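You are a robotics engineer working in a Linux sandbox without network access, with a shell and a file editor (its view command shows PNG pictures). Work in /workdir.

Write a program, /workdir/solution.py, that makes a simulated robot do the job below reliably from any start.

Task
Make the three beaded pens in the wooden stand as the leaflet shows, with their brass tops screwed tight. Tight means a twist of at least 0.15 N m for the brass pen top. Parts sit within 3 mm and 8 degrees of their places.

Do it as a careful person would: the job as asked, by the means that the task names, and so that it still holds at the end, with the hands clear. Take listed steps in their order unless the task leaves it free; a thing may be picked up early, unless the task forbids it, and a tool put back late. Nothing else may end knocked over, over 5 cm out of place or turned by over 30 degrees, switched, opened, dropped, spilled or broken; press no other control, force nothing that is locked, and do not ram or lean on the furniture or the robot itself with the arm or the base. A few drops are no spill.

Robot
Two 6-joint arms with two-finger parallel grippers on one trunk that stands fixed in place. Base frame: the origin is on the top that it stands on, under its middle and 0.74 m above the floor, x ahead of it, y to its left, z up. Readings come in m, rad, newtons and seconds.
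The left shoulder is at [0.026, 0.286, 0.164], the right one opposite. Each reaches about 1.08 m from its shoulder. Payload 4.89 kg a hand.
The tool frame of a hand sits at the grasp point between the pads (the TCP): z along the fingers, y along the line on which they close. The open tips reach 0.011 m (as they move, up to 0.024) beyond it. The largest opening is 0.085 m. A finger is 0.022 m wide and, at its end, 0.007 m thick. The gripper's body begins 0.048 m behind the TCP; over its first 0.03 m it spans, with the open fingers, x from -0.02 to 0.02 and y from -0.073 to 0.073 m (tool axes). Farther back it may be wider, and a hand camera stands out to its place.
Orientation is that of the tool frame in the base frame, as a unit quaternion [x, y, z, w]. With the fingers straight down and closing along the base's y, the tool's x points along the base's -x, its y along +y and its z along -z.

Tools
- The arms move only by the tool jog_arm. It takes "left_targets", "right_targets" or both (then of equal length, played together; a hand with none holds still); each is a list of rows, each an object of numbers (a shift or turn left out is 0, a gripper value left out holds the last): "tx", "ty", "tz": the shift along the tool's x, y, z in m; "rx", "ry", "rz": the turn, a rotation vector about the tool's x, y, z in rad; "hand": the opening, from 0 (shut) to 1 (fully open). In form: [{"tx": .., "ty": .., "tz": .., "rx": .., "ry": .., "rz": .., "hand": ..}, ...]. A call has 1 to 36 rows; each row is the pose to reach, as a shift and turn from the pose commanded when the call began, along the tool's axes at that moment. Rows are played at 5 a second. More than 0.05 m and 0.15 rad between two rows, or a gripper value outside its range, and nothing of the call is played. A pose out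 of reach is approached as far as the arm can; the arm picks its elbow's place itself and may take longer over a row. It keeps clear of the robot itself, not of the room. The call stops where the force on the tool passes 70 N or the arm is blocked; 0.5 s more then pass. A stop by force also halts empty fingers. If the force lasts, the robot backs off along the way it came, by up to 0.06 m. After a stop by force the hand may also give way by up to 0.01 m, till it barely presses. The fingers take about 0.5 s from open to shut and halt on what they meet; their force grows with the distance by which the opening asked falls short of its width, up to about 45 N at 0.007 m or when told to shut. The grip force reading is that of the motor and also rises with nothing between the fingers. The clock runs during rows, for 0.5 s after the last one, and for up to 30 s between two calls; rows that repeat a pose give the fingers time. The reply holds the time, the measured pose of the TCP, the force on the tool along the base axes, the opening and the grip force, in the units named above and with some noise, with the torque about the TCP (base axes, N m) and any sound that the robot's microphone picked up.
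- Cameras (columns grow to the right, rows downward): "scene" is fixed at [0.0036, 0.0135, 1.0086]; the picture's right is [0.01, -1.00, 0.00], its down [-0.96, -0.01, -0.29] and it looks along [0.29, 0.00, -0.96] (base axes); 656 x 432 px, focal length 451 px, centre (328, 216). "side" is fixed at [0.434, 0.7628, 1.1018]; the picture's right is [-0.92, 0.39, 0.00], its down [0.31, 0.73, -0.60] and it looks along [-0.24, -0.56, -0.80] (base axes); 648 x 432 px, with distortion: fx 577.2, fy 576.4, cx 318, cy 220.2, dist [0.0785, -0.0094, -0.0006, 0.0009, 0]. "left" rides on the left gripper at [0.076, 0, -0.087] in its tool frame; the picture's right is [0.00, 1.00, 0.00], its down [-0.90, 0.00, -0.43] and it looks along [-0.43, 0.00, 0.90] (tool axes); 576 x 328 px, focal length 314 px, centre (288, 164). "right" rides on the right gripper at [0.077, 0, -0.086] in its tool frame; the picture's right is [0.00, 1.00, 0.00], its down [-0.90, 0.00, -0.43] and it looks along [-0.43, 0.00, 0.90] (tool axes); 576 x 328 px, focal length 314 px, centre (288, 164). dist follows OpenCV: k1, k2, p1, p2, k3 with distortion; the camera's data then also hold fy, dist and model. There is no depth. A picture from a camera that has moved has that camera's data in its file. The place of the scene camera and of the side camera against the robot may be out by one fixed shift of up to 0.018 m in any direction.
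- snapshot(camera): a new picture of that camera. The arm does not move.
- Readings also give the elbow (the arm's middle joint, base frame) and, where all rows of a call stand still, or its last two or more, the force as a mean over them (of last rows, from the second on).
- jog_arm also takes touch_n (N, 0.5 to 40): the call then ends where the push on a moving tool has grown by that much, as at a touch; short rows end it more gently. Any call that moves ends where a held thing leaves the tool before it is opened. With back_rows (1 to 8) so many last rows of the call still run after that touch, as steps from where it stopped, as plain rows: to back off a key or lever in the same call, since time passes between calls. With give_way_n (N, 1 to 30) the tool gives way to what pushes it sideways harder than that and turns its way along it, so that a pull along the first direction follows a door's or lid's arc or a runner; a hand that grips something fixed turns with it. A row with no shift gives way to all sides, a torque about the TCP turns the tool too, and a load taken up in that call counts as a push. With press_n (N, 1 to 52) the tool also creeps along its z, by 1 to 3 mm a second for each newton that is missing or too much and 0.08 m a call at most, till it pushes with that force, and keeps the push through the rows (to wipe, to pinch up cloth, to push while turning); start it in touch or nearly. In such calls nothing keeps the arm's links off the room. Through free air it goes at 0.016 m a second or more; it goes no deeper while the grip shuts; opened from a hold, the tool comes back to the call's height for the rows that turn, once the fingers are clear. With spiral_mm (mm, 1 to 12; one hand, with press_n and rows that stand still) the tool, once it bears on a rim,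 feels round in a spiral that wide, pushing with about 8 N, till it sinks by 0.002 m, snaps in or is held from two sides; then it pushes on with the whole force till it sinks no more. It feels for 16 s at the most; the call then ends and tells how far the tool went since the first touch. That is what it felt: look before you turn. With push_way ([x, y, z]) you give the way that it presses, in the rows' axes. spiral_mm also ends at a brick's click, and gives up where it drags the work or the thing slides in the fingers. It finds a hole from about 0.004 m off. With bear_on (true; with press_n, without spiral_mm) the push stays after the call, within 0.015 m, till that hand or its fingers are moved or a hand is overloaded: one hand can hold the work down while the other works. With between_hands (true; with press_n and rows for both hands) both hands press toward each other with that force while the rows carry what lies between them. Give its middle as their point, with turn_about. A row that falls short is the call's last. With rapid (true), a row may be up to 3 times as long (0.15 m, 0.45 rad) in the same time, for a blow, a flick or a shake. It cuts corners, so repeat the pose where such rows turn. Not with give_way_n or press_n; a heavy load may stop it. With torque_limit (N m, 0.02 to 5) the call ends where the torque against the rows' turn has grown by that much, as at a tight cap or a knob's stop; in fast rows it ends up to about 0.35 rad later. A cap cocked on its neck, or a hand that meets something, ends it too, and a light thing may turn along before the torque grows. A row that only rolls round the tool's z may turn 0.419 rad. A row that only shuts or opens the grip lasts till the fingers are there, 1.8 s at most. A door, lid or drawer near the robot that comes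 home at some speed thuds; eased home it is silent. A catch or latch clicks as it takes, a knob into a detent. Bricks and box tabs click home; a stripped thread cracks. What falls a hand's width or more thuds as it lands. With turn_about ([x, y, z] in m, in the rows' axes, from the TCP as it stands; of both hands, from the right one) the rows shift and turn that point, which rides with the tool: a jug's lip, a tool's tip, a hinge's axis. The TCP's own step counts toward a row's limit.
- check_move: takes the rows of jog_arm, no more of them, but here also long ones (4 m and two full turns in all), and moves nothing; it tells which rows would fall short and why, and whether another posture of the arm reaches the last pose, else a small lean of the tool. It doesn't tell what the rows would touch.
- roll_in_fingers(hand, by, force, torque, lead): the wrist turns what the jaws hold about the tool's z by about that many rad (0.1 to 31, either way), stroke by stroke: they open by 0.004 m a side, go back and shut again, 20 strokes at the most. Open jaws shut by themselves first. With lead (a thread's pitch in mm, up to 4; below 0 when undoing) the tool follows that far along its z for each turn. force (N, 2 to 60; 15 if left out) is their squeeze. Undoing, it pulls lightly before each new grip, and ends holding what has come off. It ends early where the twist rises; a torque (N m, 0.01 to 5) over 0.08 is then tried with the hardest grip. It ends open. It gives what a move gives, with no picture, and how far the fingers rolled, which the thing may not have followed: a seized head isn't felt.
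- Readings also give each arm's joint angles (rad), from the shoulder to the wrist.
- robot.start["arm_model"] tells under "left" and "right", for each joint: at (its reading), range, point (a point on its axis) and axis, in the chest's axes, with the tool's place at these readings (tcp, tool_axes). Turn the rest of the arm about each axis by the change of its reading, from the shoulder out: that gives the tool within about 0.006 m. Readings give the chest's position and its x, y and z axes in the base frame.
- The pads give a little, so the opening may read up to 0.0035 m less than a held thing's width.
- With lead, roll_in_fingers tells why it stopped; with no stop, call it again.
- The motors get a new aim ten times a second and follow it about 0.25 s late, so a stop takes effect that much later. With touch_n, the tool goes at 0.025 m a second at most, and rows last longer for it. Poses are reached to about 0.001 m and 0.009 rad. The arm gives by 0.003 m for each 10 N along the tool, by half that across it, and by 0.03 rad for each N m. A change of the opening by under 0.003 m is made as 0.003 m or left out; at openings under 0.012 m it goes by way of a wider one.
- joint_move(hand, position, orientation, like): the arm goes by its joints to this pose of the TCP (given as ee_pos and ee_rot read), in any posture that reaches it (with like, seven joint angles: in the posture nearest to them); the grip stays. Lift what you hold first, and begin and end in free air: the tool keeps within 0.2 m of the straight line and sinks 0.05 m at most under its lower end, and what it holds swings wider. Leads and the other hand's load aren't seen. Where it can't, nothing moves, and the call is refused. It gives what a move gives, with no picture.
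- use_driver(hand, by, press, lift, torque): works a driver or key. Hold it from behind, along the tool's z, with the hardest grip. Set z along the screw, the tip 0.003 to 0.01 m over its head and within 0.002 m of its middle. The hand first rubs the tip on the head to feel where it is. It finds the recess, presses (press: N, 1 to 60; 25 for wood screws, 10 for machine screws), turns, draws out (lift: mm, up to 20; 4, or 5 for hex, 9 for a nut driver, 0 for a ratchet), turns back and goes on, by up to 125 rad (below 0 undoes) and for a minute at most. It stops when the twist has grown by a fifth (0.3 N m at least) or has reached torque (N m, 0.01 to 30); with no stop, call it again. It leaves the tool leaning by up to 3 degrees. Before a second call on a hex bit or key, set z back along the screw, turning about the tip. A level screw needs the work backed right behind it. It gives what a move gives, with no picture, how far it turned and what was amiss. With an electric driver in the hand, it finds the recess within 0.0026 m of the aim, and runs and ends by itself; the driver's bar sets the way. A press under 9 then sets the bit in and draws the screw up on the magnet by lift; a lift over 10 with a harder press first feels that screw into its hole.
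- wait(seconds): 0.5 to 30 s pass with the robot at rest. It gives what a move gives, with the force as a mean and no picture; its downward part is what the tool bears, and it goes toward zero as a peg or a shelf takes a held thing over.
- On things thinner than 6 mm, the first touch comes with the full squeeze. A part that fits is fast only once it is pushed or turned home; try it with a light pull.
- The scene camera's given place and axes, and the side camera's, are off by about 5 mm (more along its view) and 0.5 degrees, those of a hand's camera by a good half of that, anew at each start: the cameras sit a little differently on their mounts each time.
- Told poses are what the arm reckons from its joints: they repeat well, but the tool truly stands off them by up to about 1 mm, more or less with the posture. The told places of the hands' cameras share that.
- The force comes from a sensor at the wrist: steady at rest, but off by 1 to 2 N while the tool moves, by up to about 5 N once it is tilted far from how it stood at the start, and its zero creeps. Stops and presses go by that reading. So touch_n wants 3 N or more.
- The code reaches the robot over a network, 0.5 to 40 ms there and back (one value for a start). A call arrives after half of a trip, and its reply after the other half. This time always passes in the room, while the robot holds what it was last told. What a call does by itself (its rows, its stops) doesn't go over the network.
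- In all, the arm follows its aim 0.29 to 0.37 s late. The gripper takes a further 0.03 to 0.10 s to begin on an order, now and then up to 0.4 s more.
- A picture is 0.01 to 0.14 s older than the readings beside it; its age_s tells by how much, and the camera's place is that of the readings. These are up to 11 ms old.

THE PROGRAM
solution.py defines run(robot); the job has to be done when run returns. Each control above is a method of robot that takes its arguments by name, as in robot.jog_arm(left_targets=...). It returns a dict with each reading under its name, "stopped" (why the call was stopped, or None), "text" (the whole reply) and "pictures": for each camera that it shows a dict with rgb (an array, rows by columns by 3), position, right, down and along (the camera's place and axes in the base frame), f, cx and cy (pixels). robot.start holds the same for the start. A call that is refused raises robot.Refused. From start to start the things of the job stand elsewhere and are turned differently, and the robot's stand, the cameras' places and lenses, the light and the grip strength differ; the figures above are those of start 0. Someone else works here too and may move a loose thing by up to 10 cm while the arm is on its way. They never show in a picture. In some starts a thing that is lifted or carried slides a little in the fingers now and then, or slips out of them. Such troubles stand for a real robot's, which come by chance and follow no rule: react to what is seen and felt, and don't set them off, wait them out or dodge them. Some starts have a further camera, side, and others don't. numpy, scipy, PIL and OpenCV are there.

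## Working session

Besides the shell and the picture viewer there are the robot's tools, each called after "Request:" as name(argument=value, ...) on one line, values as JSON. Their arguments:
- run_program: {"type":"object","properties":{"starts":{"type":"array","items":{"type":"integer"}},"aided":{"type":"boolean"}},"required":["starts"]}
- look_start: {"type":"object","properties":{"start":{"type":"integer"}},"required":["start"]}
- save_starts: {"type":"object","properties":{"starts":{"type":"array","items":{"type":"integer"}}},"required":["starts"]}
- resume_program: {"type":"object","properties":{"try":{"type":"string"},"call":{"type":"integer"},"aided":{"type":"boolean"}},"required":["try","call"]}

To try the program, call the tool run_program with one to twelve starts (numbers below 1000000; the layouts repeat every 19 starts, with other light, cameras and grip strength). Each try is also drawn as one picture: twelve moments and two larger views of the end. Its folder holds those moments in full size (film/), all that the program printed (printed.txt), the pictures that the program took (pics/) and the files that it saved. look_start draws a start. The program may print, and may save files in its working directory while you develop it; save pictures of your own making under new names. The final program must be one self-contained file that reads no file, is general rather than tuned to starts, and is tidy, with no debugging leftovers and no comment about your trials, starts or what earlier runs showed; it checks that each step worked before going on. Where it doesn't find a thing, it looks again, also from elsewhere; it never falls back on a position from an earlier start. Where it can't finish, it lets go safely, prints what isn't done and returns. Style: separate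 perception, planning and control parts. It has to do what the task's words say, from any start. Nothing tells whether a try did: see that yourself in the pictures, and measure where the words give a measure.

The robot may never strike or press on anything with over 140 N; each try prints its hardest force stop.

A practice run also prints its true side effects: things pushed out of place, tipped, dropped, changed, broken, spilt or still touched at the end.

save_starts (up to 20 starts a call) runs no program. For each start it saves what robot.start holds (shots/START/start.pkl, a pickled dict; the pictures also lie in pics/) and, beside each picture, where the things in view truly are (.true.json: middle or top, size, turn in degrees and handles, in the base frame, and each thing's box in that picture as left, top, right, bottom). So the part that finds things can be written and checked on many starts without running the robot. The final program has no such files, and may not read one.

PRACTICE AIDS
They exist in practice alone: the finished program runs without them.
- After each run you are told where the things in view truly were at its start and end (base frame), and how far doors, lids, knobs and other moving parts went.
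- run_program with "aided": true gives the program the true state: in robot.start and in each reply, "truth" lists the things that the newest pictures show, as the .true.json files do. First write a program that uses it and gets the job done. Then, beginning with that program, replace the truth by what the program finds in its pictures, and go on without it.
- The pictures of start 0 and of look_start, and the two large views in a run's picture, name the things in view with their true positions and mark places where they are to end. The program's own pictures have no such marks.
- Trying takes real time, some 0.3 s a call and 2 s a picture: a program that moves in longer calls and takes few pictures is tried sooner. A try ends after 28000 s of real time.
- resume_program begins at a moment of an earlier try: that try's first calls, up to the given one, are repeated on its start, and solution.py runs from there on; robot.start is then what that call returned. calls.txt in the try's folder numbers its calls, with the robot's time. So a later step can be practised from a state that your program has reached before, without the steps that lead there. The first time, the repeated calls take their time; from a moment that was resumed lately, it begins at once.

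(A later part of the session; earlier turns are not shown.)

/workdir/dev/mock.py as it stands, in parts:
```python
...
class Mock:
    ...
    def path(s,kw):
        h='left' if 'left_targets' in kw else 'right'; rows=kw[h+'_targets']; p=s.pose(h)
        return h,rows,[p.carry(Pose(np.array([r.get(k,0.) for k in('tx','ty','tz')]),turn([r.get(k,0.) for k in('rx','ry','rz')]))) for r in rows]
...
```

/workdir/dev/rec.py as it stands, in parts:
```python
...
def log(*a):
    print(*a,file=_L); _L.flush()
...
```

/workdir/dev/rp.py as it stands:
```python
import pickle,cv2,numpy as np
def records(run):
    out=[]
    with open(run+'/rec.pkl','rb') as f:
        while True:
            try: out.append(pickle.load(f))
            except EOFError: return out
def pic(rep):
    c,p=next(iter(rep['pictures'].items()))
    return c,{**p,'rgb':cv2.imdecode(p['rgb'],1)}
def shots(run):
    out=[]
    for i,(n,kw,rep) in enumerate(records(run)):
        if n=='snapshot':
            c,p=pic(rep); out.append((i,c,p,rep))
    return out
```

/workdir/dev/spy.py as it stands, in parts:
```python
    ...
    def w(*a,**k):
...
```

Request:
run_program(starts=[114,115,116,117,118,119,120,121,122,125,127,130], aided=false)

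```text
start 114: the program ran to its end; ended at 1454 s after 871 calls; force stops 0; side effects: none; picture: runs/033_start114/film.png
truly, at the start (base frame, m): wooden pen stand middle [0.209, -0.041, 0.02], turned -100.0 degrees; red round bead middle [0.244, 0.248, 0.016], turned 38.0 degrees; white disc bead middle [0.305, 0.17, 0.018], turned -90.0 degrees; green faceted bead middle [0.255, 0.332, 0.007], turned 65.0 degrees; gold beadable pen middle [0.29, -0.35, 0.075], turned -90.0 degrees; teal faceted bead middle [0.394, 0.318, 0.007], turned -153.0 degrees; blue round bead middle [0.306, 0.017, 0.008], turned -170.0 degrees; orange disc bead middle [0.305, 0.23, 0.018], turned -90.0 degrees; pink beadable pen middle [0.29, -0.23, 0.075], turned -90.0 degrees; yellow disc bead middle [0.195, 0.23, 0.018], turned -90.0 degrees; purple faceted bead middle [0.142, 0.253, 0.007], turned 156.0 degrees; pink round bead middle [0.247, 0.192, 0.016], turned -170.0 degrees; blue beadable pen middle [0.29, -0.29, 0.075], turned -90.0 degrees; brass pen top middle [0.375, -0.28, 0.008], turned 44.0 degrees; brass pen top middle [0.241, -0.243, 0.016], turned -9.0 degrees; brass pen top middle [0.238, -0.333, 0.016], turned 167.0 degrees
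truly, at the end (base frame, m): wooden pen stand middle [0.211, -0.04, 0.02], turned -100.0 degrees; red round bead middle [0.222, 0.024, 0.104], turned -89.0 degrees; white disc bead middle [0.222, 0.024, 0.117], turned 78.0 degrees; green faceted bead middle [0.221, 0.024, 0.129], turned -65.0 degrees; gold beadable pen middle [0.222, 0.024, 0.075], turned -126.0 degrees; teal faceted bead middle [0.21, -0.041, 0.103], turned -28.0 degrees; blue round bead middle [0.21, -0.041, 0.118], turned 24.0 degrees; orange disc bead middle [0.21, -0.04, 0.131], turned 141.0 degrees; pink beadable pen middle [0.211, -0.04, 0.075], turned 167.0 degrees; yellow disc bead middle [0.2, -0.105, 0.101], turned -115.0 degrees; purple faceted bead middle [0.2, -0.105, 0.113], turned 79.0 degrees; pink round bead middle [0.2, -0.104, 0.128], turned 156.0 degrees; blue beadable pen middle [0.2, -0.105, 0.075], turned -129.0 degrees; brass pen top middle [0.211, -0.04, 0.145], turned -44.0 degrees; brass pen top middle [0.2, -0.104, 0.145], turned -38.0 degrees; brass pen top middle [0.222, 0.024, 0.145], turned 84.0 degrees

start 115: the program ran to its end; ended at 1639 s after 987 calls; force stops 0; side effects: none; picture: runs/033_start115/film.png
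truly, at the start (base frame, m): wooden pen stand middle [0.283, -0.008, 0.02], turned -4.0 degrees; red round bead middle [0.335, 0.352, 0.016], turned 142.0 degrees; white disc bead middle [0.405, 0.27, 0.018], turned -90.0 degrees; green faceted bead middle [0.458, 0.201, 0.007], turned -158.0 degrees; gold beadable pen middle [0.39, -0.25, 0.075], turned -90.0 degrees; teal faceted bead middle [0.212, 0.25, 0.007], turned 17.0 degrees; blue round bead middle [0.465, 0.238, 0.008], turned -167.0 degrees; orange disc bead middle [0.405, 0.33, 0.018], turned -90.0 degrees; pink beadable pen middle [0.39, -0.13, 0.075], turned -90.0 degrees; yellow disc bead middle [0.295, 0.33, 0.018], turned -90.0 degrees; purple faceted bead middle [0.198, 0.372, 0.007], turned -19.0 degrees; pink round bead middle [0.384, 0.384, 0.016], turned 18.0 degrees; blue beadable pen middle [0.39, -0.19, 0.075], turned -90.0 degrees; brass pen top middle [0.252, 0.157, 0.008], turned 107.0 degrees; brass pen top middle [0.351, -0.19, 0.016], turned 110.0 degrees; brass pen top middle [0.305, -0.25, 0.021], turned 90.0 degrees
truly, at the end (base frame, m): wooden pen stand middle [0.285, -0.006, 0.02], turned -5.0 degrees; red round bead middle [0.221, -0.001, 0.104], turned 18.0 degrees; white disc bead middle [0.221, -0.002, 0.117], turned 167.0 degrees; green faceted bead middle [0.221, -0.002, 0.129], turned 130.0 degrees; gold beadable pen middle [0.221, -0.001, 0.075], turned -84.0 degrees; teal faceted bead middle [0.285, -0.006, 0.103], turned -68.0 degrees; blue round bead middle [0.285, -0.006, 0.118], turned 61.0 degrees; orange disc bead middle [0.285, -0.006, 0.131], turned 141.0 degrees; pink beadable pen middle [0.285, -0.006, 0.075], turned -156.0 degrees; yellow disc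 bead middle [0.35, -0.011, 0.101], turned -113.0 degrees; purple faceted bead middle [0.35, -0.011, 0.113], turned -79.0 degrees; pink round bead middle [0.35, -0.012, 0.128], turned -75.0 degrees; blue beadable pen middle [0.35, -0.012, 0.075], turned -34.0 degrees; brass pen top middle [0.35, -0.012, 0.145], turned 58.0 degrees; brass pen top middle [0.221, -0.002, 0.145], turned 109.0 degrees; brass pen top middle [0.285, -0.006, 0.145], turned 57.0 degrees

start 116: the program ran to its end; ended at 1644 s after 934 calls; force stops 0; side effects: none; picture: runs/033_start116/film.png
truly, at the start (base frame, m): wooden pen stand middle [0.252, -0.051, 0.02], turned -70.0 degrees; red round bead middle [0.25, 0.254, 0.021], turned -89.0 degrees; white disc bead middle [0.306, 0.195, 0.018], turned -89.0 degrees; green faceted bead middle [0.141, 0.009, 0.007], turned -54.0 degrees; gold beadable pen middle [0.29, -0.35, 0.075], turned -90.0 degrees; teal faceted bead middle [0.267, 0.085, 0.007], turned -111.0 degrees; blue round bead middle [0.305, 0.121, 0.008], turned 41.0 degrees; orange disc bead middle [0.305, 0.255, 0.018], turned -89.0 degrees; pink beadable pen middle [0.29, -0.23, 0.075], turned -90.0 degrees; yellow disc bead middle [0.195, 0.253, 0.018], turned -89.0 degrees; purple faceted bead middle [0.362, 0.313, 0.007], turned -128.0 degrees; pink round bead middle [0.251, 0.194, 0.021], turned -89.0 degrees; blue beadable pen middle [0.29, -0.29, 0.075], turned -90.0 degrees; brass pen top middle [0.358, -0.176, 0.008], turned 124.0 degrees; brass pen top middle [0.238, -0.266, 0.016], turned 107.0 degrees; brass pen top middle [0.221, -0.33, 0.016], turned -129.0 degrees
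truly, at the end (base frame, m): wooden pen stand middle [0.251, -0.051, 0.02], turned -70.0 degrees; red round bead middle [0.229, 0.01, 0.104], turned -22.0 degrees; white disc bead middle [0.229, 0.01, 0.117], turned -175.0 degrees; green faceted bead middle [0.23, 0.011, 0.129], turned -117.0 degrees; gold beadable pen middle [0.229, 0.01, 0.075], turned -66.0 degrees; teal faceted bead middle [0.251, -0.051, 0.103], turned -164.0 degrees; blue round bead middle [0.251, -0.051, 0.118], turned -55.0 degrees; orange disc bead middle [0.251, -0.051, 0.131], turned -177.0 degrees; pink beadable pen middle [0.251, -0.052, 0.075], turned -134.0 degrees; yellow disc bead middle [0.273, -0.113, 0.101], turned -63.0 degrees; purple faceted bead middle [0.273, -0.112, 0.113], turned 143.0 degrees; pink round bead middle [0.273, -0.112, 0.128], turned 162.0 degrees; blue beadable pen middle [0.273, -0.113, 0.075], turned -99.0 degrees; brass pen top middle [0.273, -0.112, 0.145], turned 54.0 degrees; brass pen top middle [0.251, -0.052, 0.145], turned 54.0 degrees; brass pen top middle [0.229, 0.01, 0.145], turned -155.0 degrees

start 117: the program ran to its end; ended at 1643 s after 978 calls; force stops 0; side effects: none; picture: runs/033_start117/film.png
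truly, at the start (base frame, m): wooden pen stand middle [0.249, 0.01, 0.02], turned -106.0 degrees; red round bead middle [0.3, 0.28, 0.021], turned -90.0 degrees; white disc bead middle [0.355, 0.22, 0.018], turned -90.0 degrees; green faceted bead middle [0.315, 0.421, 0.007], turned 120.0 degrees; gold beadable pen middle [0.34, -0.3, 0.075], turned -90.0 degrees; teal faceted bead middle [0.353, 0.041, 0.007], turned -95.0 degrees; blue round bead middle [0.406, 0.115, 0.008], turned -11.0 degrees; orange disc bead middle [0.355, 0.28, 0.018], turned -90.0 degrees; pink beadable pen middle [0.34, -0.18, 0.075], turned -90.0 degrees; yellow disc bead middle [0.245, 0.28, 0.018], turned -90.0 degrees; purple faceted bead middle [0.167, 0.329, 0.007], turned -42.0 degrees; pink round bead middle [0.3, 0.22, 0.021], turned -90.0 degrees; blue beadable pen middle [0.34, -0.24, 0.075], turned -90.0 degrees; brass pen top middle [0.243, -0.138, 0.008], turned -13.0 degrees; brass pen top middle [0.311, -0.181, 0.016], turned 41.0 degrees; brass pen top middle [0.317, -0.272, 0.016], turned -61.0 degrees
truly, at the end (base frame, m): wooden pen stand middle [0.248, 0.011, 0.02], turned -106.0 degrees; red round bead middle [0.265, 0.074, 0.104], turned 14.0 degrees; white disc bead middle [0.266, 0.074, 0.117], turned -158.0 degrees; green faceted bead middle [0.266, 0.074, 0.129], turned 60.0 degrees; gold beadable pen middle [0.265, 0.074, 0.075], turned -73.0 degrees; teal faceted bead middle [0.248, 0.011, 0.103], turned 172.0 degrees; blue round bead middle [0.248, 0.011, 0.118], turned 166.0 degrees; orange disc bead middle [0.248, 0.011, 0.131], turned 137.0 degrees; pink beadable pen middle [0.248, 0.011, 0.075], turned 143.0 degrees; yellow disc bead middle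 [0.23, -0.052, 0.101], turned -153.0 degrees; purple faceted bead middle [0.23, -0.052, 0.113], turned -109.0 degrees; pink round bead middle [0.23, -0.052, 0.128], turned -169.0 degrees; blue beadable pen middle [0.23, -0.052, 0.075], turned -36.0 degrees; brass pen top middle [0.23, -0.052, 0.145], turned 44.0 degrees; brass pen top middle [0.265, 0.074, 0.145], turned 38.0 degrees; brass pen top middle [0.248, 0.011, 0.145], turned -112.0 degrees

start 118: the program ran to its end; ended at 1905 s after 1083 calls; force stops 0; side effects: none; picture: runs/033_start118/film.png
truly, at the start (base frame, m): wooden pen stand middle [0.191, 0.016, 0.02], turned 43.0 degrees; red round bead middle [0.25, 0.28, 0.021], turned -90.0 degrees; white disc bead middle [0.305, 0.22, 0.018], turned -90.0 degrees; green faceted bead middle [0.369, 0.271, 0.007], turned -159.0 degrees; gold beadable pen middle [0.29, -0.3, 0.075], turned -90.0 degrees; teal faceted bead middle [0.297, 0.42, 0.007], turned 146.0 degrees; blue round bead middle [0.151, 0.314, 0.009], turned 107.0 degrees; orange disc bead middle [0.305, 0.28, 0.018], turned -90.0 degrees; pink beadable pen middle [0.29, -0.18, 0.075], turned -90.0 degrees; yellow disc bead middle [0.195, 0.28, 0.018], turned -90.0 degrees; purple faceted bead middle [0.367, 0.193, 0.007], turned -111.0 degrees; pink round bead middle [0.25, 0.22, 0.021], turned -90.0 degrees; blue beadable pen middle [0.29, -0.24, 0.075], turned -90.0 degrees; brass pen top middle [0.186, -0.383, 0.008], turned -92.0 degrees; brass pen top middle [0.259, -0.231, 0.016], turned -69.0 degrees; brass pen top middle [0.205, -0.3, 0.021], turned 90.0 degrees
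truly, at the end (base frame, m): wooden pen stand middle [0.192, 0.017, 0.02], turned 43.0 degrees; red round bead middle [0.144, -0.027, 0.104], turned 44.0 degrees; white disc bead middle [0.144, -0.027, 0.117], turned 96.0 degrees; green faceted bead middle [0.144, -0.027, 0.129], turned 80.0 degrees; gold beadable pen middle [0.144, -0.028, 0.075], turned -132.0 degrees; teal faceted bead middle [0.192, 0.016, 0.103], turned 106.0 degrees; blue round bead middle [0.192, 0.016, 0.118], turned -34.0 degrees; orange disc bead middle [0.192, 0.016, 0.131], turned 134.0 degrees; pink beadable pen middle [0.192, 0.016, 0.075], turned -42.0 degrees; yellow disc bead middle [0.24, 0.06, 0.101], turned 121.0 degrees; purple faceted bead middle [0.24, 0.06, 0.113], turned 121.0 degrees; pink round bead middle [0.24, 0.061, 0.128], turned 117.0 degrees; blue beadable pen middle [0.24, 0.061, 0.075], turned 137.0 degrees; brass pen top middle [0.144, -0.028, 0.145], turned 179.0 degrees; brass pen top middle [0.192, 0.016, 0.145], turned -41.0 degrees; brass pen top middle [0.24, 0.061, 0.145], turned -4.0 degrees

start 119: the program ran to its end; ended at 1638 s after 928 calls; force stops 0; side effects: none; picture: runs/033_start119/film.png
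truly, at the start (base frame, m): wooden pen stand middle [0.243, -0.03, 0.02], turned -38.0 degrees; red round bead middle [0.268, 0.305, 0.016], turned 94.0 degrees; white disc bead middle [0.305, 0.22, 0.018], turned -90.0 degrees; green faceted bead middle [0.211, 0.407, 0.007], turned -171.0 degrees; gold beadable pen middle [0.29, -0.3, 0.075], turned -90.0 degrees; teal faceted bead middle [0.348, 0.389, 0.007], turned -169.0 degrees; blue round bead middle [0.29, 0.414, 0.008], turned -27.0 degrees; orange disc bead middle [0.305, 0.28, 0.018], turned -90.0 degrees; pink beadable pen middle [0.29, -0.18, 0.075], turned -90.0 degrees; yellow disc bead middle [0.195, 0.28, 0.018], turned -90.0 degrees; purple faceted bead middle [0.136, 0.152, 0.007], turned 173.0 degrees; pink round bead middle [0.211, 0.233, 0.017], turned -66.0 degrees; blue beadable pen middle [0.29, -0.24, 0.075], turned -90.0 degrees; brass pen top middle [0.148, -0.234, 0.008], turned 166.0 degrees; brass pen top middle [0.239, -0.276, 0.016], turned -32.0 degrees; brass pen top middle [0.205, -0.3, 0.021], turned 90.0 degrees
truly, at the end (base frame, m): wooden pen stand middle [0.243, -0.031, 0.02], turned -38.0 degrees; red round bead middle [0.192, 0.01, 0.104], turned 140.0 degrees; white disc bead middle [0.192, 0.01, 0.117], turned -116.0 degrees; green faceted bead middle [0.192, 0.01, 0.129], turned 154.0 degrees; gold beadable pen middle [0.192, 0.01, 0.075], turned -45.0 degrees; teal faceted bead middle [0.243, -0.031, 0.103], turned 100.0 degrees; blue round bead middle [0.243, -0.031, 0.118], turned 0.0 degrees; orange disc bead middle [0.243, -0.03, 0.131], turned 175.0 degrees; pink beadable pen middle [0.243, -0.03, 0.075], turned -66.0 degrees; yellow disc bead middle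 [0.294, -0.071, 0.101], turned -167.0 degrees; purple faceted bead middle [0.294, -0.071, 0.113], turned 71.0 degrees; pink round bead middle [0.294, -0.071, 0.128], turned 0.0 degrees; blue beadable pen middle [0.294, -0.071, 0.075], turned -65.0 degrees; brass pen top middle [0.294, -0.071, 0.145], turned 145.0 degrees; brass pen top middle [0.243, -0.03, 0.145], turned -13.0 degrees; brass pen top middle [0.192, 0.01, 0.145], turned 100.0 degrees

start 120: the program ran to its end; ended at 1389 s after 812 calls; force stops 0; side effects: none; picture: runs/033_start120/film.png
truly, at the start (base frame, m): wooden pen stand middle [0.337, -0.026, 0.02], turned 55.0 degrees; red round bead middle [0.344, 0.288, 0.021], turned 154.0 degrees; white disc bead middle [0.404, 0.172, 0.018], turned -89.0 degrees; green faceted bead middle [0.457, 0.091, 0.007], turned -135.0 degrees; gold beadable pen middle [0.39, -0.35, 0.075], turned -90.0 degrees; teal faceted bead middle [0.256, 0.179, 0.007], turned -133.0 degrees; blue round bead middle [0.212, 0.255, 0.008], turned 124.0 degrees; orange disc bead middle [0.402, 0.232, 0.018], turned -89.0 degrees; pink beadable pen middle [0.39, -0.23, 0.075], turned -90.0 degrees; yellow disc bead middle [0.292, 0.23, 0.018], turned -89.0 degrees; purple faceted bead middle [0.313, 0.362, 0.007], turned 117.0 degrees; pink round bead middle [0.363, 0.197, 0.016], turned -79.0 degrees; blue beadable pen middle [0.39, -0.29, 0.075], turned -90.0 degrees; brass pen top middle [0.371, -0.164, 0.008], turned -145.0 degrees; brass pen top middle [0.358, -0.326, 0.016], turned -74.0 degrees; brass pen top middle [0.326, -0.283, 0.016], turned 152.0 degrees
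truly, at the end (base frame, m): wooden pen stand middle [0.336, -0.025, 0.02], turned 55.0 degrees; red round bead middle [0.298, -0.077, 0.104], turned 156.0 degrees; white disc bead middle [0.299, -0.077, 0.117], turned -113.0 degrees; green faceted bead middle [0.299, -0.077, 0.129], turned 169.0 degrees; gold beadable pen middle [0.298, -0.078, 0.075], turned -71.0 degrees; teal faceted bead middle [0.336, -0.025, 0.103], turned -136.0 degrees; blue round bead middle [0.335, -0.025, 0.118], turned 13.0 degrees; orange disc bead middle [0.335, -0.025, 0.131], turned -178.0 degrees; pink beadable pen middle [0.336, -0.025, 0.075], turned -152.0 degrees; yellow disc bead middle [0.375, 0.029, 0.101], turned 144.0 degrees; purple faceted bead middle [0.374, 0.029, 0.113], turned 14.0 degrees; pink round bead middle [0.375, 0.029, 0.128], turned -166.0 degrees; blue beadable pen middle [0.374, 0.028, 0.075], turned -67.0 degrees; brass pen top middle [0.374, 0.028, 0.145], turned 152.0 degrees; brass pen top middle [0.298, -0.078, 0.145], turned -42.0 degrees; brass pen top middle [0.336, -0.025, 0.145], turned 157.0 degrees

start 121: the program ran to its end; ended at 1507 s after 928 calls; force stops 0; side effects: none; picture: runs/033_start121/film.png
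truly, at the start (base frame, m): wooden pen stand middle [0.309, -0.006, 0.02], turned 99.0 degrees; red round bead middle [0.359, 0.254, 0.016], turned 76.0 degrees; white disc bead middle [0.405, 0.22, 0.018], turned -90.0 degrees; green faceted bead middle [0.408, 0.075, 0.007], turned -48.0 degrees; gold beadable pen middle [0.39, -0.3, 0.075], turned -90.0 degrees; teal faceted bead middle [0.239, 0.396, 0.007], turned 155.0 degrees; blue round bead middle [0.444, 0.256, 0.008], turned -134.0 degrees; orange disc bead middle [0.405, 0.28, 0.018], turned -90.0 degrees; pink beadable pen middle [0.39, -0.18, 0.075], turned -90.0 degrees; yellow disc bead middle [0.295, 0.28, 0.018], turned -90.0 degrees; purple faceted bead middle [0.402, 0.384, 0.007], turned -28.0 degrees; pink round bead middle [0.35, 0.22, 0.021], turned -90.0 degrees; blue beadable pen middle [0.39, -0.24, 0.075], turned -90.0 degrees; brass pen top middle [0.408, -0.131, 0.008], turned -123.0 degrees; brass pen top middle [0.333, -0.235, 0.016], turned -142.0 degrees; brass pen top middle [0.305, -0.3, 0.021], turned 90.0 degrees
truly, at the end (base frame, m): wooden pen stand middle [0.308, -0.008, 0.02], turned 98.0 degrees; red round bead middle [0.317, -0.073, 0.104], turned -95.0 degrees; white disc bead middle [0.318, -0.073, 0.117], turned 144.0 degrees; green faceted bead middle [0.318, -0.073, 0.129], turned 135.0 degrees; gold beadable pen middle [0.318, -0.073, 0.075], turned 158.0 degrees; teal faceted bead middle [0.308, -0.009, 0.103], turned 28.0 degrees; blue round bead middle [0.309, -0.009, 0.118], turned 72.0 degrees; orange disc bead middle [0.309, -0.008, 0.131], turned 118.0 degrees; pink beadable pen middle [0.308, -0.008, 0.075], turned -167.0 degrees; yellow disc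 bead middle [0.299, 0.056, 0.101], turned -176.0 degrees; purple faceted bead middle [0.298, 0.056, 0.113], turned -131.0 degrees; pink round bead middle [0.299, 0.057, 0.128], turned -169.0 degrees; blue beadable pen middle [0.299, 0.056, 0.075], turned -130.0 degrees; brass pen top middle [0.318, -0.073, 0.145], turned 104.0 degrees; brass pen top middle [0.299, 0.056, 0.145], turned -158.0 degrees; brass pen top middle [0.309, -0.008, 0.145], turned 57.0 degrees

start 122: the program ran to its end; ended at 1306 s after 791 calls; force stops 0; side effects: none; picture: runs/033_start122/film.png
truly, at the start (base frame, m): wooden pen stand middle [0.303, -0.009, 0.02], turned -90.0 degrees; red round bead middle [0.29, 0.19, 0.016], turned 25.0 degrees; white disc bead middle [0.355, 0.17, 0.018], turned -90.0 degrees; green faceted bead middle [0.39, 0.06, 0.007], turned -13.0 degrees; gold beadable pen middle [0.34, -0.35, 0.075], turned -90.0 degrees; teal faceted bead middle [0.176, 0.23, 0.007], turned -174.0 degrees; blue round bead middle [0.409, 0.335, 0.008], turned 124.0 degrees; orange disc bead middle [0.355, 0.23, 0.018], turned -90.0 degrees; pink beadable pen middle [0.34, -0.23, 0.075], turned -90.0 degrees; yellow disc bead middle [0.245, 0.23, 0.018], turned -90.0 degrees; purple faceted bead middle [0.408, 0.225, 0.007], turned 28.0 degrees; pink round bead middle [0.29, 0.282, 0.016], turned 146.0 degrees; blue beadable pen middle [0.34, -0.29, 0.075], turned -90.0 degrees; brass pen top middle [0.177, 0.079, 0.008], turned -129.0 degrees; brass pen top middle [0.289, -0.292, 0.016], turned 29.0 degrees; brass pen top middle [0.295, -0.251, 0.016], turned 164.0 degrees
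truly, at the end (base frame, m): wooden pen stand middle [0.3, -0.008, 0.02], turned -90.0 degrees; red round bead middle [0.3, 0.057, 0.104], turned -90.0 degrees; white disc bead middle [0.3, 0.057, 0.117], turned -167.0 degrees; green faceted bead middle [0.3, 0.057, 0.129], turned -118.0 degrees; gold beadable pen middle [0.3, 0.057, 0.075], turned -134.0 degrees; teal faceted bead middle [0.299, -0.008, 0.103], turned 48.0 degrees; blue round bead middle [0.3, -0.008, 0.118], turned 86.0 degrees; orange disc bead middle [0.299, -0.008, 0.131], turned 167.0 degrees; pink beadable pen middle [0.3, -0.008, 0.075], turned -163.0 degrees; yellow disc bead middle [0.3, -0.073, 0.101], turned 170.0 degrees; purple faceted bead middle [0.3, -0.073, 0.113], turned -21.0 degrees; pink round bead middle [0.3, -0.073, 0.128], turned 21.0 degrees; blue beadable pen middle [0.3, -0.073, 0.075], turned -142.0 degrees; brass pen top middle [0.3, -0.073, 0.145], turned 148.0 degrees; brass pen top middle [0.3, 0.057, 0.145], turned -33.0 degrees; brass pen top middle [0.3, -0.008, 0.145], turned 146.0 degrees

start 125: the program ran to its end; ended at 1607 s after 932 calls; force stops 0; side effects: none; picture: runs/033_start125/film.png
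truly, at the start (base frame, m): wooden pen stand middle [0.342, -0.093, 0.02], turned 90.0 degrees; red round bead middle [0.343, 0.19, 0.016], turned 87.0 degrees; white disc bead middle [0.405, 0.12, 0.018], turned -90.0 degrees; green faceted bead middle [0.273, 0.308, 0.007], turned 168.0 degrees; gold beadable pen middle [0.39, -0.4, 0.075], turned -90.0 degrees; teal faceted bead middle [0.493, 0.274, 0.007], turned 53.0 degrees; blue round bead middle [0.298, 0.239, 0.021], turned -128.0 degrees; orange disc bead middle [0.405, 0.18, 0.018], turned -90.0 degrees; pink beadable pen middle [0.39, -0.28, 0.075], turned -90.0 degrees; yellow disc bead middle [0.295, 0.18, 0.018], turned -90.0 degrees; purple faceted bead middle [0.275, 0.055, 0.007], turned 108.0 degrees; pink round bead middle [0.353, 0.147, 0.016], turned -96.0 degrees; blue beadable pen middle [0.39, -0.34, 0.075], turned -90.0 degrees; brass pen top middle [0.232, -0.375, 0.008], turned 85.0 degrees; brass pen top middle [0.307, -0.284, 0.022], turned 65.0 degrees; brass pen top middle [0.335, -0.34, 0.016], turned 13.0 degrees
truly, at the end (base frame, m): wooden pen stand middle [0.341, -0.093, 0.02], turned 90.0 degrees; red round bead middle [0.341, -0.158, 0.104], turned -36.0 degrees; white disc bead middle [0.341, -0.159, 0.117], turned -128.0 degrees; green faceted bead middle [0.341, -0.158, 0.129], turned 37.0 degrees; gold beadable pen middle [0.341, -0.159, 0.075], turned -132.0 degrees; teal faceted bead middle [0.341, -0.094, 0.103], turned -57.0 degrees; blue round bead middle [0.341, -0.094, 0.118], turned 33.0 degrees; orange disc bead middle [0.341, -0.094, 0.131], turned 105.0 degrees; pink beadable pen middle [0.341, -0.093, 0.075], turned 153.0 degrees; yellow disc bead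 middle [0.342, -0.029, 0.101], turned -89.0 degrees; purple faceted bead middle [0.342, -0.029, 0.113], turned 73.0 degrees; pink round bead middle [0.342, -0.029, 0.128], turned -139.0 degrees; blue beadable pen middle [0.342, -0.028, 0.075], turned -77.0 degrees; brass pen top middle [0.341, -0.093, 0.145], turned -20.0 degrees; brass pen top middle [0.342, -0.029, 0.145], turned -125.0 degrees; brass pen top middle [0.341, -0.159, 0.145], turned -28.0 degrees

start 127: the program ran to its end; ended at 1362 s after 824 calls; force stops 0; side effects: none; picture: runs/033_start127/film.png
truly, at the start (base frame, m): wooden pen stand middle [0.374, -0.006, 0.02], turned -102.0 degrees; red round bead middle [0.35, 0.28, 0.021], turned -90.0 degrees; white disc bead middle [0.405, 0.22, 0.018], turned -90.0 degrees; green faceted bead middle [0.197, 0.205, 0.007], turned -112.0 degrees; gold beadable pen middle [0.39, -0.3, 0.075], turned -90.0 degrees; teal faceted bead middle [0.279, 0.087, 0.007], turned -89.0 degrees; blue round bead middle [0.246, 0.33, 0.008], turned 163.0 degrees; orange disc bead middle [0.405, 0.28, 0.018], turned -90.0 degrees; pink beadable pen middle [0.39, -0.18, 0.075], turned -90.0 degrees; yellow disc bead middle [0.295, 0.28, 0.018], turned -90.0 degrees; purple faceted bead middle [0.464, 0.215, 0.007], turned 29.0 degrees; pink round bead middle [0.333, 0.337, 0.016], turned 162.0 degrees; blue beadable pen middle [0.39, -0.24, 0.075], turned -90.0 degrees; brass pen top middle [0.357, 0.146, 0.008], turned 151.0 degrees; brass pen top middle [0.349, -0.245, 0.016], turned 98.0 degrees; brass pen top middle [0.298, -0.205, 0.016], turned 39.0 degrees
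truly, at the end (base frame, m): wooden pen stand middle [0.374, -0.006, 0.02], turned -102.0 degrees; red round bead middle [0.388, 0.059, 0.104], turned 129.0 degrees; white disc bead middle [0.388, 0.059, 0.117], turned -168.0 degrees; green faceted bead middle [0.388, 0.059, 0.129], turned 117.0 degrees; gold beadable pen middle [0.388, 0.059, 0.075], turned -156.0 degrees; teal faceted bead middle [0.374, -0.006, 0.103], turned 156.0 degrees; blue round bead middle [0.374, -0.006, 0.118], turned 36.0 degrees; orange disc bead middle [0.374, -0.006, 0.131], turned 158.0 degrees; pink beadable pen middle [0.374, -0.006, 0.075], turned 175.0 degrees; yellow disc bead middle [0.361, -0.07, 0.101], turned -160.0 degrees; purple faceted bead middle [0.361, -0.07, 0.113], turned -42.0 degrees; pink round bead middle [0.361, -0.07, 0.128], turned 72.0 degrees; blue beadable pen middle [0.361, -0.07, 0.075], turned -145.0 degrees; brass pen top middle [0.374, -0.006, 0.145], turned 58.0 degrees; brass pen top middle [0.361, -0.07, 0.145], turned 110.0 degrees; brass pen top middle [0.388, 0.059, 0.145], turned -22.0 degrees

start 130: the program ran to its end; ended at 2268 s after 1288 calls; force stops 0; side effects: none; picture: runs/033_start130/film.png
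truly, at the start (base frame, m): wooden pen stand middle [0.195, -0.032, 0.02], turned -19.0 degrees; red round bead middle [0.2, 0.28, 0.021], turned -90.0 degrees; white disc bead middle [0.255, 0.22, 0.018], turned -90.0 degrees; green faceted bead middle [0.095, 0.27, 0.007], turned -4.0 degrees; gold beadable pen middle [0.24, -0.3, 0.075], turned -90.0 degrees; teal faceted bead middle [0.113, 0.087, 0.007], turned 168.0 degrees; blue round bead middle [0.074, 0.17, 0.008], turned 45.0 degrees; orange disc bead middle [0.255, 0.28, 0.018], turned -90.0 degrees; pink beadable pen middle [0.24, -0.18, 0.075], turned -90.0 degrees; yellow disc bead middle [0.145, 0.28, 0.018], turned -90.0 degrees; purple faceted bead middle [0.339, 0.306, 0.007], turned -143.0 degrees; pink round bead middle [0.215, 0.225, 0.016], turned 51.0 degrees; blue beadable pen middle [0.24, -0.24, 0.075], turned -90.0 degrees; brass pen top middle [0.055, -0.232, 0.008], turned 50.0 degrees; brass pen top middle [0.229, -0.27, 0.016], turned 122.0 degrees; brass pen top middle [0.163, -0.189, 0.017], turned 110.0 degrees
truly, at the end (base frame, m): wooden pen stand middle [0.195, -0.031, 0.02], turned -19.0 degrees; red round bead middle [0.133, -0.009, 0.104], turned 55.0 degrees; white disc bead middle [0.133, -0.009, 0.117], turned 51.0 degrees; green faceted bead middle [0.133, -0.009, 0.129], turned 93.0 degrees; gold beadable pen middle [0.133, -0.009, 0.075], turned -72.0 degrees; teal faceted bead middle [0.195, -0.03, 0.103], turned 100.0 degrees; blue round bead middle [0.194, -0.03, 0.118], turned -41.0 degrees; orange disc bead middle [0.194, -0.03, 0.131], turned -174.0 degrees; pink beadable pen middle [0.195, -0.03, 0.075], turned -104.0 degrees; yellow disc bead middle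 [0.256, -0.051, 0.101], turned -151.0 degrees; purple faceted bead middle [0.256, -0.052, 0.113], turned 105.0 degrees; pink round bead middle [0.256, -0.052, 0.128], turned 6.0 degrees; blue beadable pen middle [0.256, -0.052, 0.075], turned -31.0 degrees; brass pen top middle [0.133, -0.009, 0.145], turned 26.0 degrees; brass pen top middle [0.256, -0.052, 0.145], turned 114.0 degrees; brass pen top middle [0.195, -0.03, 0.145], turned 111.0 degrees
```

```bash
cd /workdir
for r in runs/033_start*; do echo "== $r  printed: $(cat $r/printed.txt | head -3 | tr '\n' ' ' | cut -c1-200)"; python3 - $r <<'EOF'
import sys,re
L=open(sys.argv[1]+'/log.txt').read().split('\n'); w=[];out=[]
for l in L:
    m=re.search(r'wring (\S+)',l)
    if m: w.append(m[1])
    if 'tighten DONE' in l: out.append(','.join(w)); w=[]
print('   twists',' | '.join(out))
for l in L:
    if re.search(r'TROUBLE|STOP|STUCK|CAME|REFUSED|seems_stuck True|recount|regroup',l): print('  ',l[:190])
EOF
done
```

```text
== runs/033_start114  printed: 
   twists 0.175,0.164,0.170 | 0.160,0.170,0.200 | 0.185
     #228 t383 take STUCK
     #250 t425 pull_off CAME
== runs/033_start115  printed: 
   twists 0.195 | 0.170,0.175,0.175 | 0.185
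     #188 t306 take STUCK
     #214 t361 pull_off CAME
     #271 t447 take STUCK
     #323 t541 pull_off CAME
     #567 t929 take STUCK
     #591 t978 pull_off CAME
== runs/033_start116  printed: 
   twists 0.185 | 0.170,0.190 | 0.185
     #130 t219 take STUCK
     #179 t312 pull_off CAME
     #289 t509 take STUCK
     #319 t573 pull_off CAME
== runs/033_start117  printed: 
   twists 0.190 | 0.175,0.175,0.160 | 0.199
     #127 t211 take STUCK
     #150 t264 pull_off CAME
     #598 t996 take TROUBLE the fingers missed the brass top
     #631 t1040 recount 2 -> 4
     #631 t1040 regroup 
== runs/033_start118  printed: 
   twists 0.160,0.180,0.189 | 0.191 | 0.175,0.170,0.175
     #131 t230 take STUCK
     #197 t333 pull_off CAME
     #457 t778 take STUCK
     #479 t825 pull_off CAME
     #540 t931 take STUCK
     #586 t1020 pull_off CAME
== runs/033_start119  printed: 
   twists 0.220 | 0.205 | 0.210
     #221 t376 take STUCK
     #244 t424 pull_off CAME
     #481 t827 take STUCK
     #541 t930 take STUCK
== runs/033_start120  printed: 
   twists 0.185 | 0.195 | 0.175,0.185
     #116 t198 seems_stuck True red round bead mouth off 4.1 z 21.4 tilt 6
     #133 t241 jog STOP stopped in row 2 (left hand): the held thing left the tool; the commanded pose is now the measured one | stopped in row 2 (left hand): the held thing left the tool; the 
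     #153 t273 pull_off TROUBLE the fingers missed the red round bead
     #187 t327 recount 0 -> 1
     #187 t327 regroup 
== runs/033_start121  printed: 
   twists 0.130,0.175,0.165,0.171 | 0.175,0.175,0.180 | 0.175,0.184
     #330 t531 take STUCK
     #366 t605 pull_off STILL STUCK
     #368 t610 add TROUBLE the orange disc bead does not come off its peg
     #401 t658 recount 1 -> 3
     #401 t658 regroup 
== runs/033_start122  printed: 
   twists 0.171,0.179,0.175 | 0.175,0.195 | 0.161,0.189
== runs/033_start125  printed: 
   twists 0.175,0.190 | 0.170,0.165,0.185 | 0.180
     #230 t377 seems_stuck True blue round bead mouth off 3.7 z 26.2 tilt 7
     #245 t419 jog STOP stopped in row 2 (left hand): the held thing left the tool; the commanded pose is now the measured one | stopped in row 2 (left hand): the held thing left the tool; the 
     #254 t433 jog STOP stopped in row 2 (left hand): the held thing left the tool; the commanded pose is now the measured one | stopped in row 2 (left hand): the held thing left the tool; the 
     #267 t453 pull_off CAME
     #514 t854 seems_stuck True brass top mouth off 4.5 z 21.2 tilt 0
     #534 t902 pull_off STILL STUCK
     #536 t907 add TROUBLE the brass top does not come off its peg
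     #567 t950 recount 2 -> 4
     #567 t950 regroup 
== runs/033_start127  printed: 
   twists 0.180,0.170,0.180 | 0.160,0.185 | 0.180
== runs/033_start130  printed: 
   twists 0.181 | 0.180 | 0.191
     #128 t222 take STUCK
     #198 t351 pull_off STILL STUCK
     #200 t356 add TROUBLE the red round bead does not come off its peg
     #233 t407 recount 0 -> 1
     #233 t407 regroup 
     #297 t529 add TROUBLE the teal faceted bead was not found
     #327 t569 recount 1 -> 1
     #327 t569 regroup 
     #408 t710 take STUCK
     #430 t754 pull_off CAME
     #577 t1027 take STUCK
     #681 t1202 pull_off STILL STUCK
     #683 t1208 add TROUBLE the orange disc bead does not come off its peg
     #716 t1254 recount 1 -> 3
     #716 t1254 regroup 
     #737 t1293 take STUCK
     #795 t1398 pull_off STILL STUCK
     #797 t1403 add TROUBLE the orange disc bead does not come off its peg
     #868 t1506 recount 1 -> 3
     #868 t1506 regroup 
```

View /workdir/runs/033_start130/film.png

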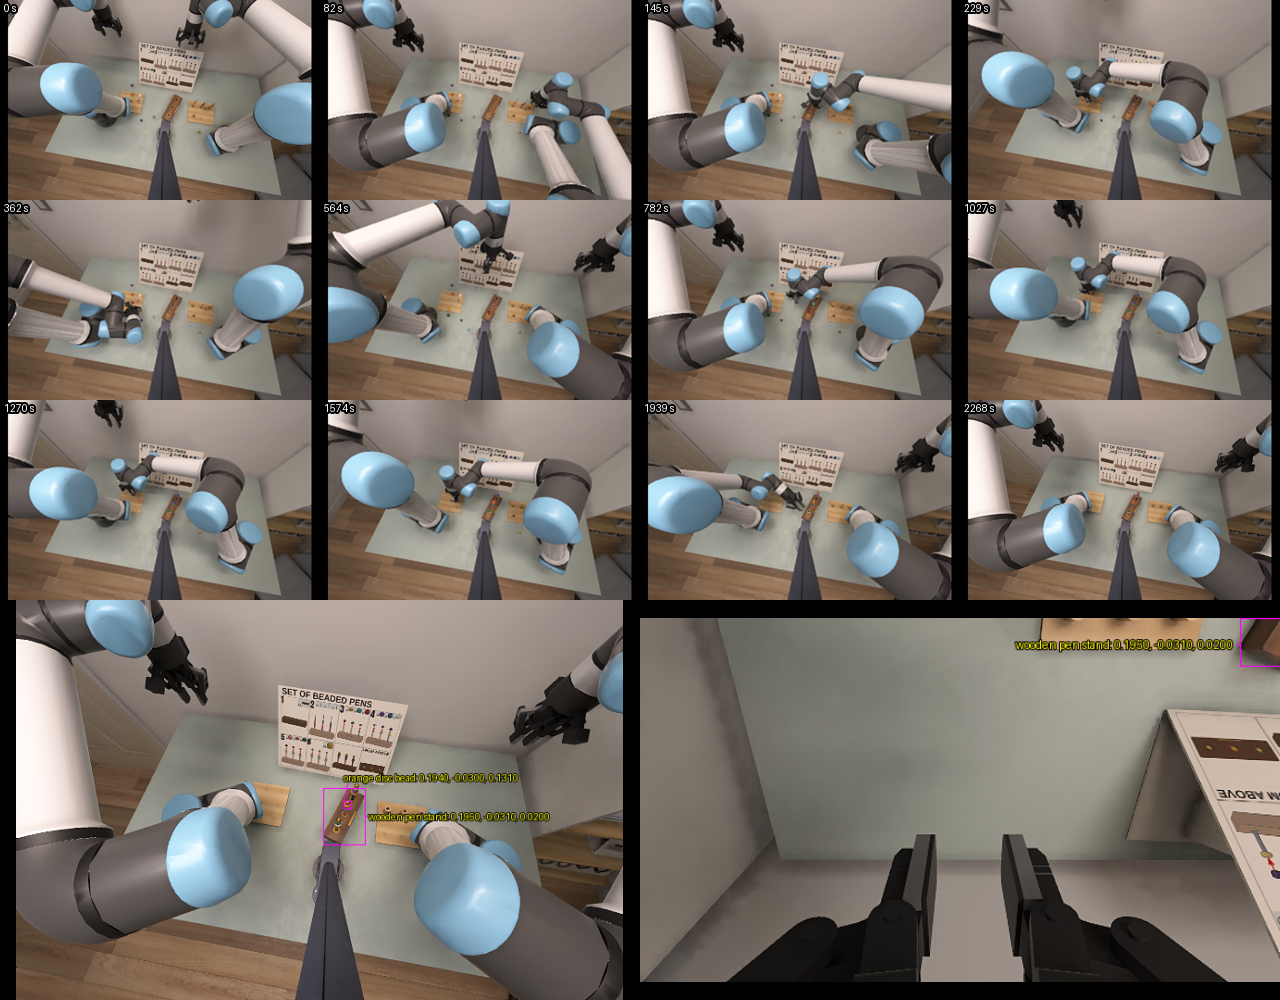

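```bash
cd /workdir; cat > tmp/wf.py <<'EOF'
import sys,re,glob
import numpy as np
for r in sorted(glob.glob('runs/033_start*')):
    L=open(r+'/log.txt').read().split('\n'); F=[]; s=''
    for l in L:
        m=re.search(r'resting_force \w+ \[([^\]]*)\]',l)
        if m: F.append(np.array(m[1].split(),float))
        elif ' take ' in l and F:
            if len(F)>=2: s+=' %s%.1f'%('S' if 'STUCK' in l else '',(F[-2]-F[-1])[2])
            F=[]
        elif 'pull_off' in l: F=[]
    print(r[-3:],s)
EOF
python3 tmp/wf.py; grep -n "resting_force\|pull_off\|STUCK\|feel_along\|bear_down" runs/033_start130/log.txt | sed -n '22,62p' | cut -c1-150; python3 - <<'EOF'
import sys; sys.path.insert(0,'/workdir/dev')
from rp import *
R=records('/workdir/runs/033_start130')
for n in range(120,129): 
    if isinstance(R[n][2],dict) and 'right_contact_force' in R[n][2]: print(n,R[n][0],R[n][2]['time'],R[n][2]['right_contact_force'],R[n][2]['left_contact_force'],R[n][2]['right_ee_pos'])
w=[x for x in R if x[0]=='wait'][0]; print(w[2]['text'][:700])
EOF
```

```text
114  0.0 S1.1 0.5
115  S0.8 S0.8 -0.3 S1.1
116  S1.6 S1.3 0.7 0.5 -0.2
117  S0.7 0.7 0.4 0.7 0.0
118  S1.3 0.1 0.4 S0.7 S1.0 0.4
119  0.4 S1.3 0.2 S0.8 S1.1 -0.4
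120  0.3 0.5 0.6
121  0.5 0.3 S0.8 -0.2 0.6
122  0.3 0.5 0.3
125  0.3 0.5 0.3
127  -0.4 0.5 0.7 0.3
130  S1.2 0.6 S0.8 S1.4 S0.8
70:  #165 t302 bear_down left F [-4.5, 12.4, 44.9] z 30.6 None
71:  #166 t304 feel_along right went 9.2 of 9.3 z 35.3 off [-0.1 0.6] F [0.3, -0.1, 0.6] 
72:  #169 t307 resting_force right [ 0.   0.1 -0.4] z 44.4 op 16.8
73:  #171 t311 bear_down left F [-4.8, 12.7, 44.7] z 30.6 None
74:  #172 t313 feel_along right went 9.3 of 9.3 z 35.2 off [-0.1 0.2] F [0.1, 0.4, 0.3] 
75:  #175 t316 resting_force right [ 0.3  0.2 -0.1] z 44.3 op 16.8
76:  #177 t320 bear_down left F [-5.0, 12.3, 44.7] z 30.6 None
77:  #178 t322 feel_along right went 9.3 of 9.2 z 35.1 off [-0.2 0.2] F [0.4, 0.3, 0.1] 
78:  #181 t325 resting_force right [ 0.3  0.2 -0.6] z 45.2 op 17.2
79:  #183 t329 bear_down left F [-4.3, 12.3, 44.9] z 30.6 None
80:  #184 t331 feel_along right went 10.7 of 10.2 z 34.7 off [0.3 -0.1] F [-0.1, -0.4, 0.6] 
81:  #187 t334 resting_force right [ 0.4 -0.3 -0.5] z 44.6 op 16.8
82:  #189 t338 bear_down left F [-4.4, 12.0, 44.6] z 30.6 None
83:  #190 t340 feel_along right went 9.3 of 9.5 z 35.4 off [-0.4 -0.6] F [0.2, -0.3, 0.7] 
84:  #193 t343 resting_force right [0.4 0.  0.6] z 44.1 op 16.8
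85:  #194 t345 feel_along right went 3.7 of 4.0 z 44.4 off [-0.3 0.0] F [0.2, 0.2, -0.2] 
86:  #195 t347 resting_force right [ 0.3  0.2 -0.2] z 44.3 op 16.8
87:  #197 t350 bear_down left F [-4.5, 12.2, 44.9] z 30.6 None
88:  #198 t351 feel_along right went 0.0 of 9.3 z 44.5 off [0.1 4.2] F [-0.7, -1.3, 0.1] stopped in row 2 (
89:  #198 t351 pull_off STILL STUCK
105:  #246 t441 feel_along right went 34.3 of 34.0 z 34.6 off [-1.0 0.3] F [0.0, 0.8, 1.4] 
109:  #256 t463 feel_along right went 29.8 of 32.0 z 27.0 off [0.7 0.5] F [-0.3, 0.6, 1.5] stopped in row 15 
115:  #272 t490 feel_along left went 34.2 of 34.0 z 25.7 off [0.1 -0.3] F [0.0, -0.2, 1.1] 
122:  #284 t510 feel_along left went 51.0 of 52.5 z 121.7 off [0.2 0.3] F [0.8, -0.7, 0.6] stopped in row 22 
140:  #338 t588 feel_along left went 34.8 of 34.0 z 25.5 off [-0.5 -0.6] F [-0.1, -0.3, 0.3] 
147:  #350 t607 feel_along left went 51.0 of 52.5 z 121.4 off [-0.3 0.1] F [0.0, 0.0, 0.5] stopped in row 22 
156:  #370 t652 feel_along left went 33.9 of 34.0 z 35.0 off [-0.2 -0.0] F [0.0, -0.7, -0.5] 
157:  #371 t654 resting_force left [-0.3 -0.3 -0.4] z 35.0 op 32.0
159:  #375 t658 resting_force left [-0.6 -0.2 -1. ] z 43.6 op 23.6
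165:  #385 t676 feel_along left went 51.2 of 52.5 z 118.1 off [0.5 -0.5] F [-0.3, 0.4, 2.6] 
174:  #400 t699 feel_along left went 33.9 of 34.0 z 35.7 off [-0.6 0.2] F [0.6, 0.1, 0.5] 
175:  #401 t701 resting_force left [0.7 0.5 0.4] z 35.7 op 32.4
177:  #405 t705 resting_force left [ 0.   0.  -0.4] z 44.5 op 23.6
178:  #408 t710 take STUCK
183:  #419 t733 feel_along left went 40.7 of 48.0 z 31.0 off [0.1 0.5] F [-0.3, 0.8, 0.8] stopped in row 16 
184:  #420 t734 bear_down left F [-4.3, 10.7, 45.6] z 30.4 None
185:  #424 t746 feel_along right went 34.0 of 34.0 z 33.9 off [0.4 0.2] F [0.6, -0.1, 0.8] 
186:  #425 t747 resting_force right [ 0.5 -0.3  0.7] z 34.0 op 34.8
187:  #428 t751 resting_force right [-0.2 -0.1  0.4] z 43.5 op 23.6
188:  #429 t753 feel_along right went 4.0 of 4.0 z 43.7 off [-0.5 -0.0] F [0.1, -0.3, 0.1] 
189:  #430 t754 resting_force right [ 0.1 -0.3  0.5] z 43.6 op 23.6
120 jog_arm 211.3 [0.3, 0.2, 0.9] [-0.2, -0.2, -0.6] [0.1995, 0.2809, 0.0388]
121 wait 212.8 [0.2, 0.6, 1.0] [-0.1, 0.0, -0.4] [0.1995, 0.2808, 0.0387]
122 jog_arm 213.8 [-0.1, 0.4, 1.2] [0.0, 0.0, -0.3] [0.1995, 0.2808, 0.0387]
124 jog_arm 215.9 [-0.5, 0.5, -0.2] [-0.1, -0.1, -0.6] [0.1995, 0.2808, 0.0475]
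125 wait 217.5 [-0.2, 0.6, -0.2] [-0.2, -0.3, -0.6] [0.1995, 0.2807, 0.0475]
126 jog_arm 219.3 [0.2, 0.3, 0.5] [-0.5, -0.3, -0.5] [0.1995, 0.2808, 0.0417]
127 jog_arm 220.3 [0.0, 0.3, 0.8] [-0.1, -0.1, -0.6] [0.1997, 0.2809, 0.0405]
128 jog_arm 222.3 [-0.2, 0.4, -0.6] [-0.2, -0.2, -0.3] [0.1997, 0.2811, 0.0796]
time: 212.8
left_ee_pos: [0.4204, 0.1703, 0.5803]
left_ee_rot: [-0.001, 1.0, -0.003, -0.001]
left_contact_force: [-0.1, 0.0, -0.4]
left_mean force: [-0.17, -0.15, -0.45]
left_torque: [0.0, 0.01, 0.01]
left_opening: 0.0404
left_finger_force: 0.0
left_joint angles: [0.291, 0.005, 0.0, 0.927, 0.932, 1.566, 0.295]
left_elbow: [0.06, 0.4129, 0.5889]
right_ee_pos: [0.1995, 0.2808, 0.0387]
right_ee_rot: [0.885, -0.466, 0.001, -0.002]
right_contact_force: [0.2, 0.6, 1.0]
right_mean force: [0.25, 0.33, 0.81]
right_torque: [-0.1, 0.03, 0.03]
right_opening: 0.0256
right_finger_force: 0.0
right_joint angles: [1.187, 0.691, 0.0, 1.447, 2.142, 1.573, -0.984]
right_elbow: [0.1549, -0.1659, 0.491]
chest pos
```

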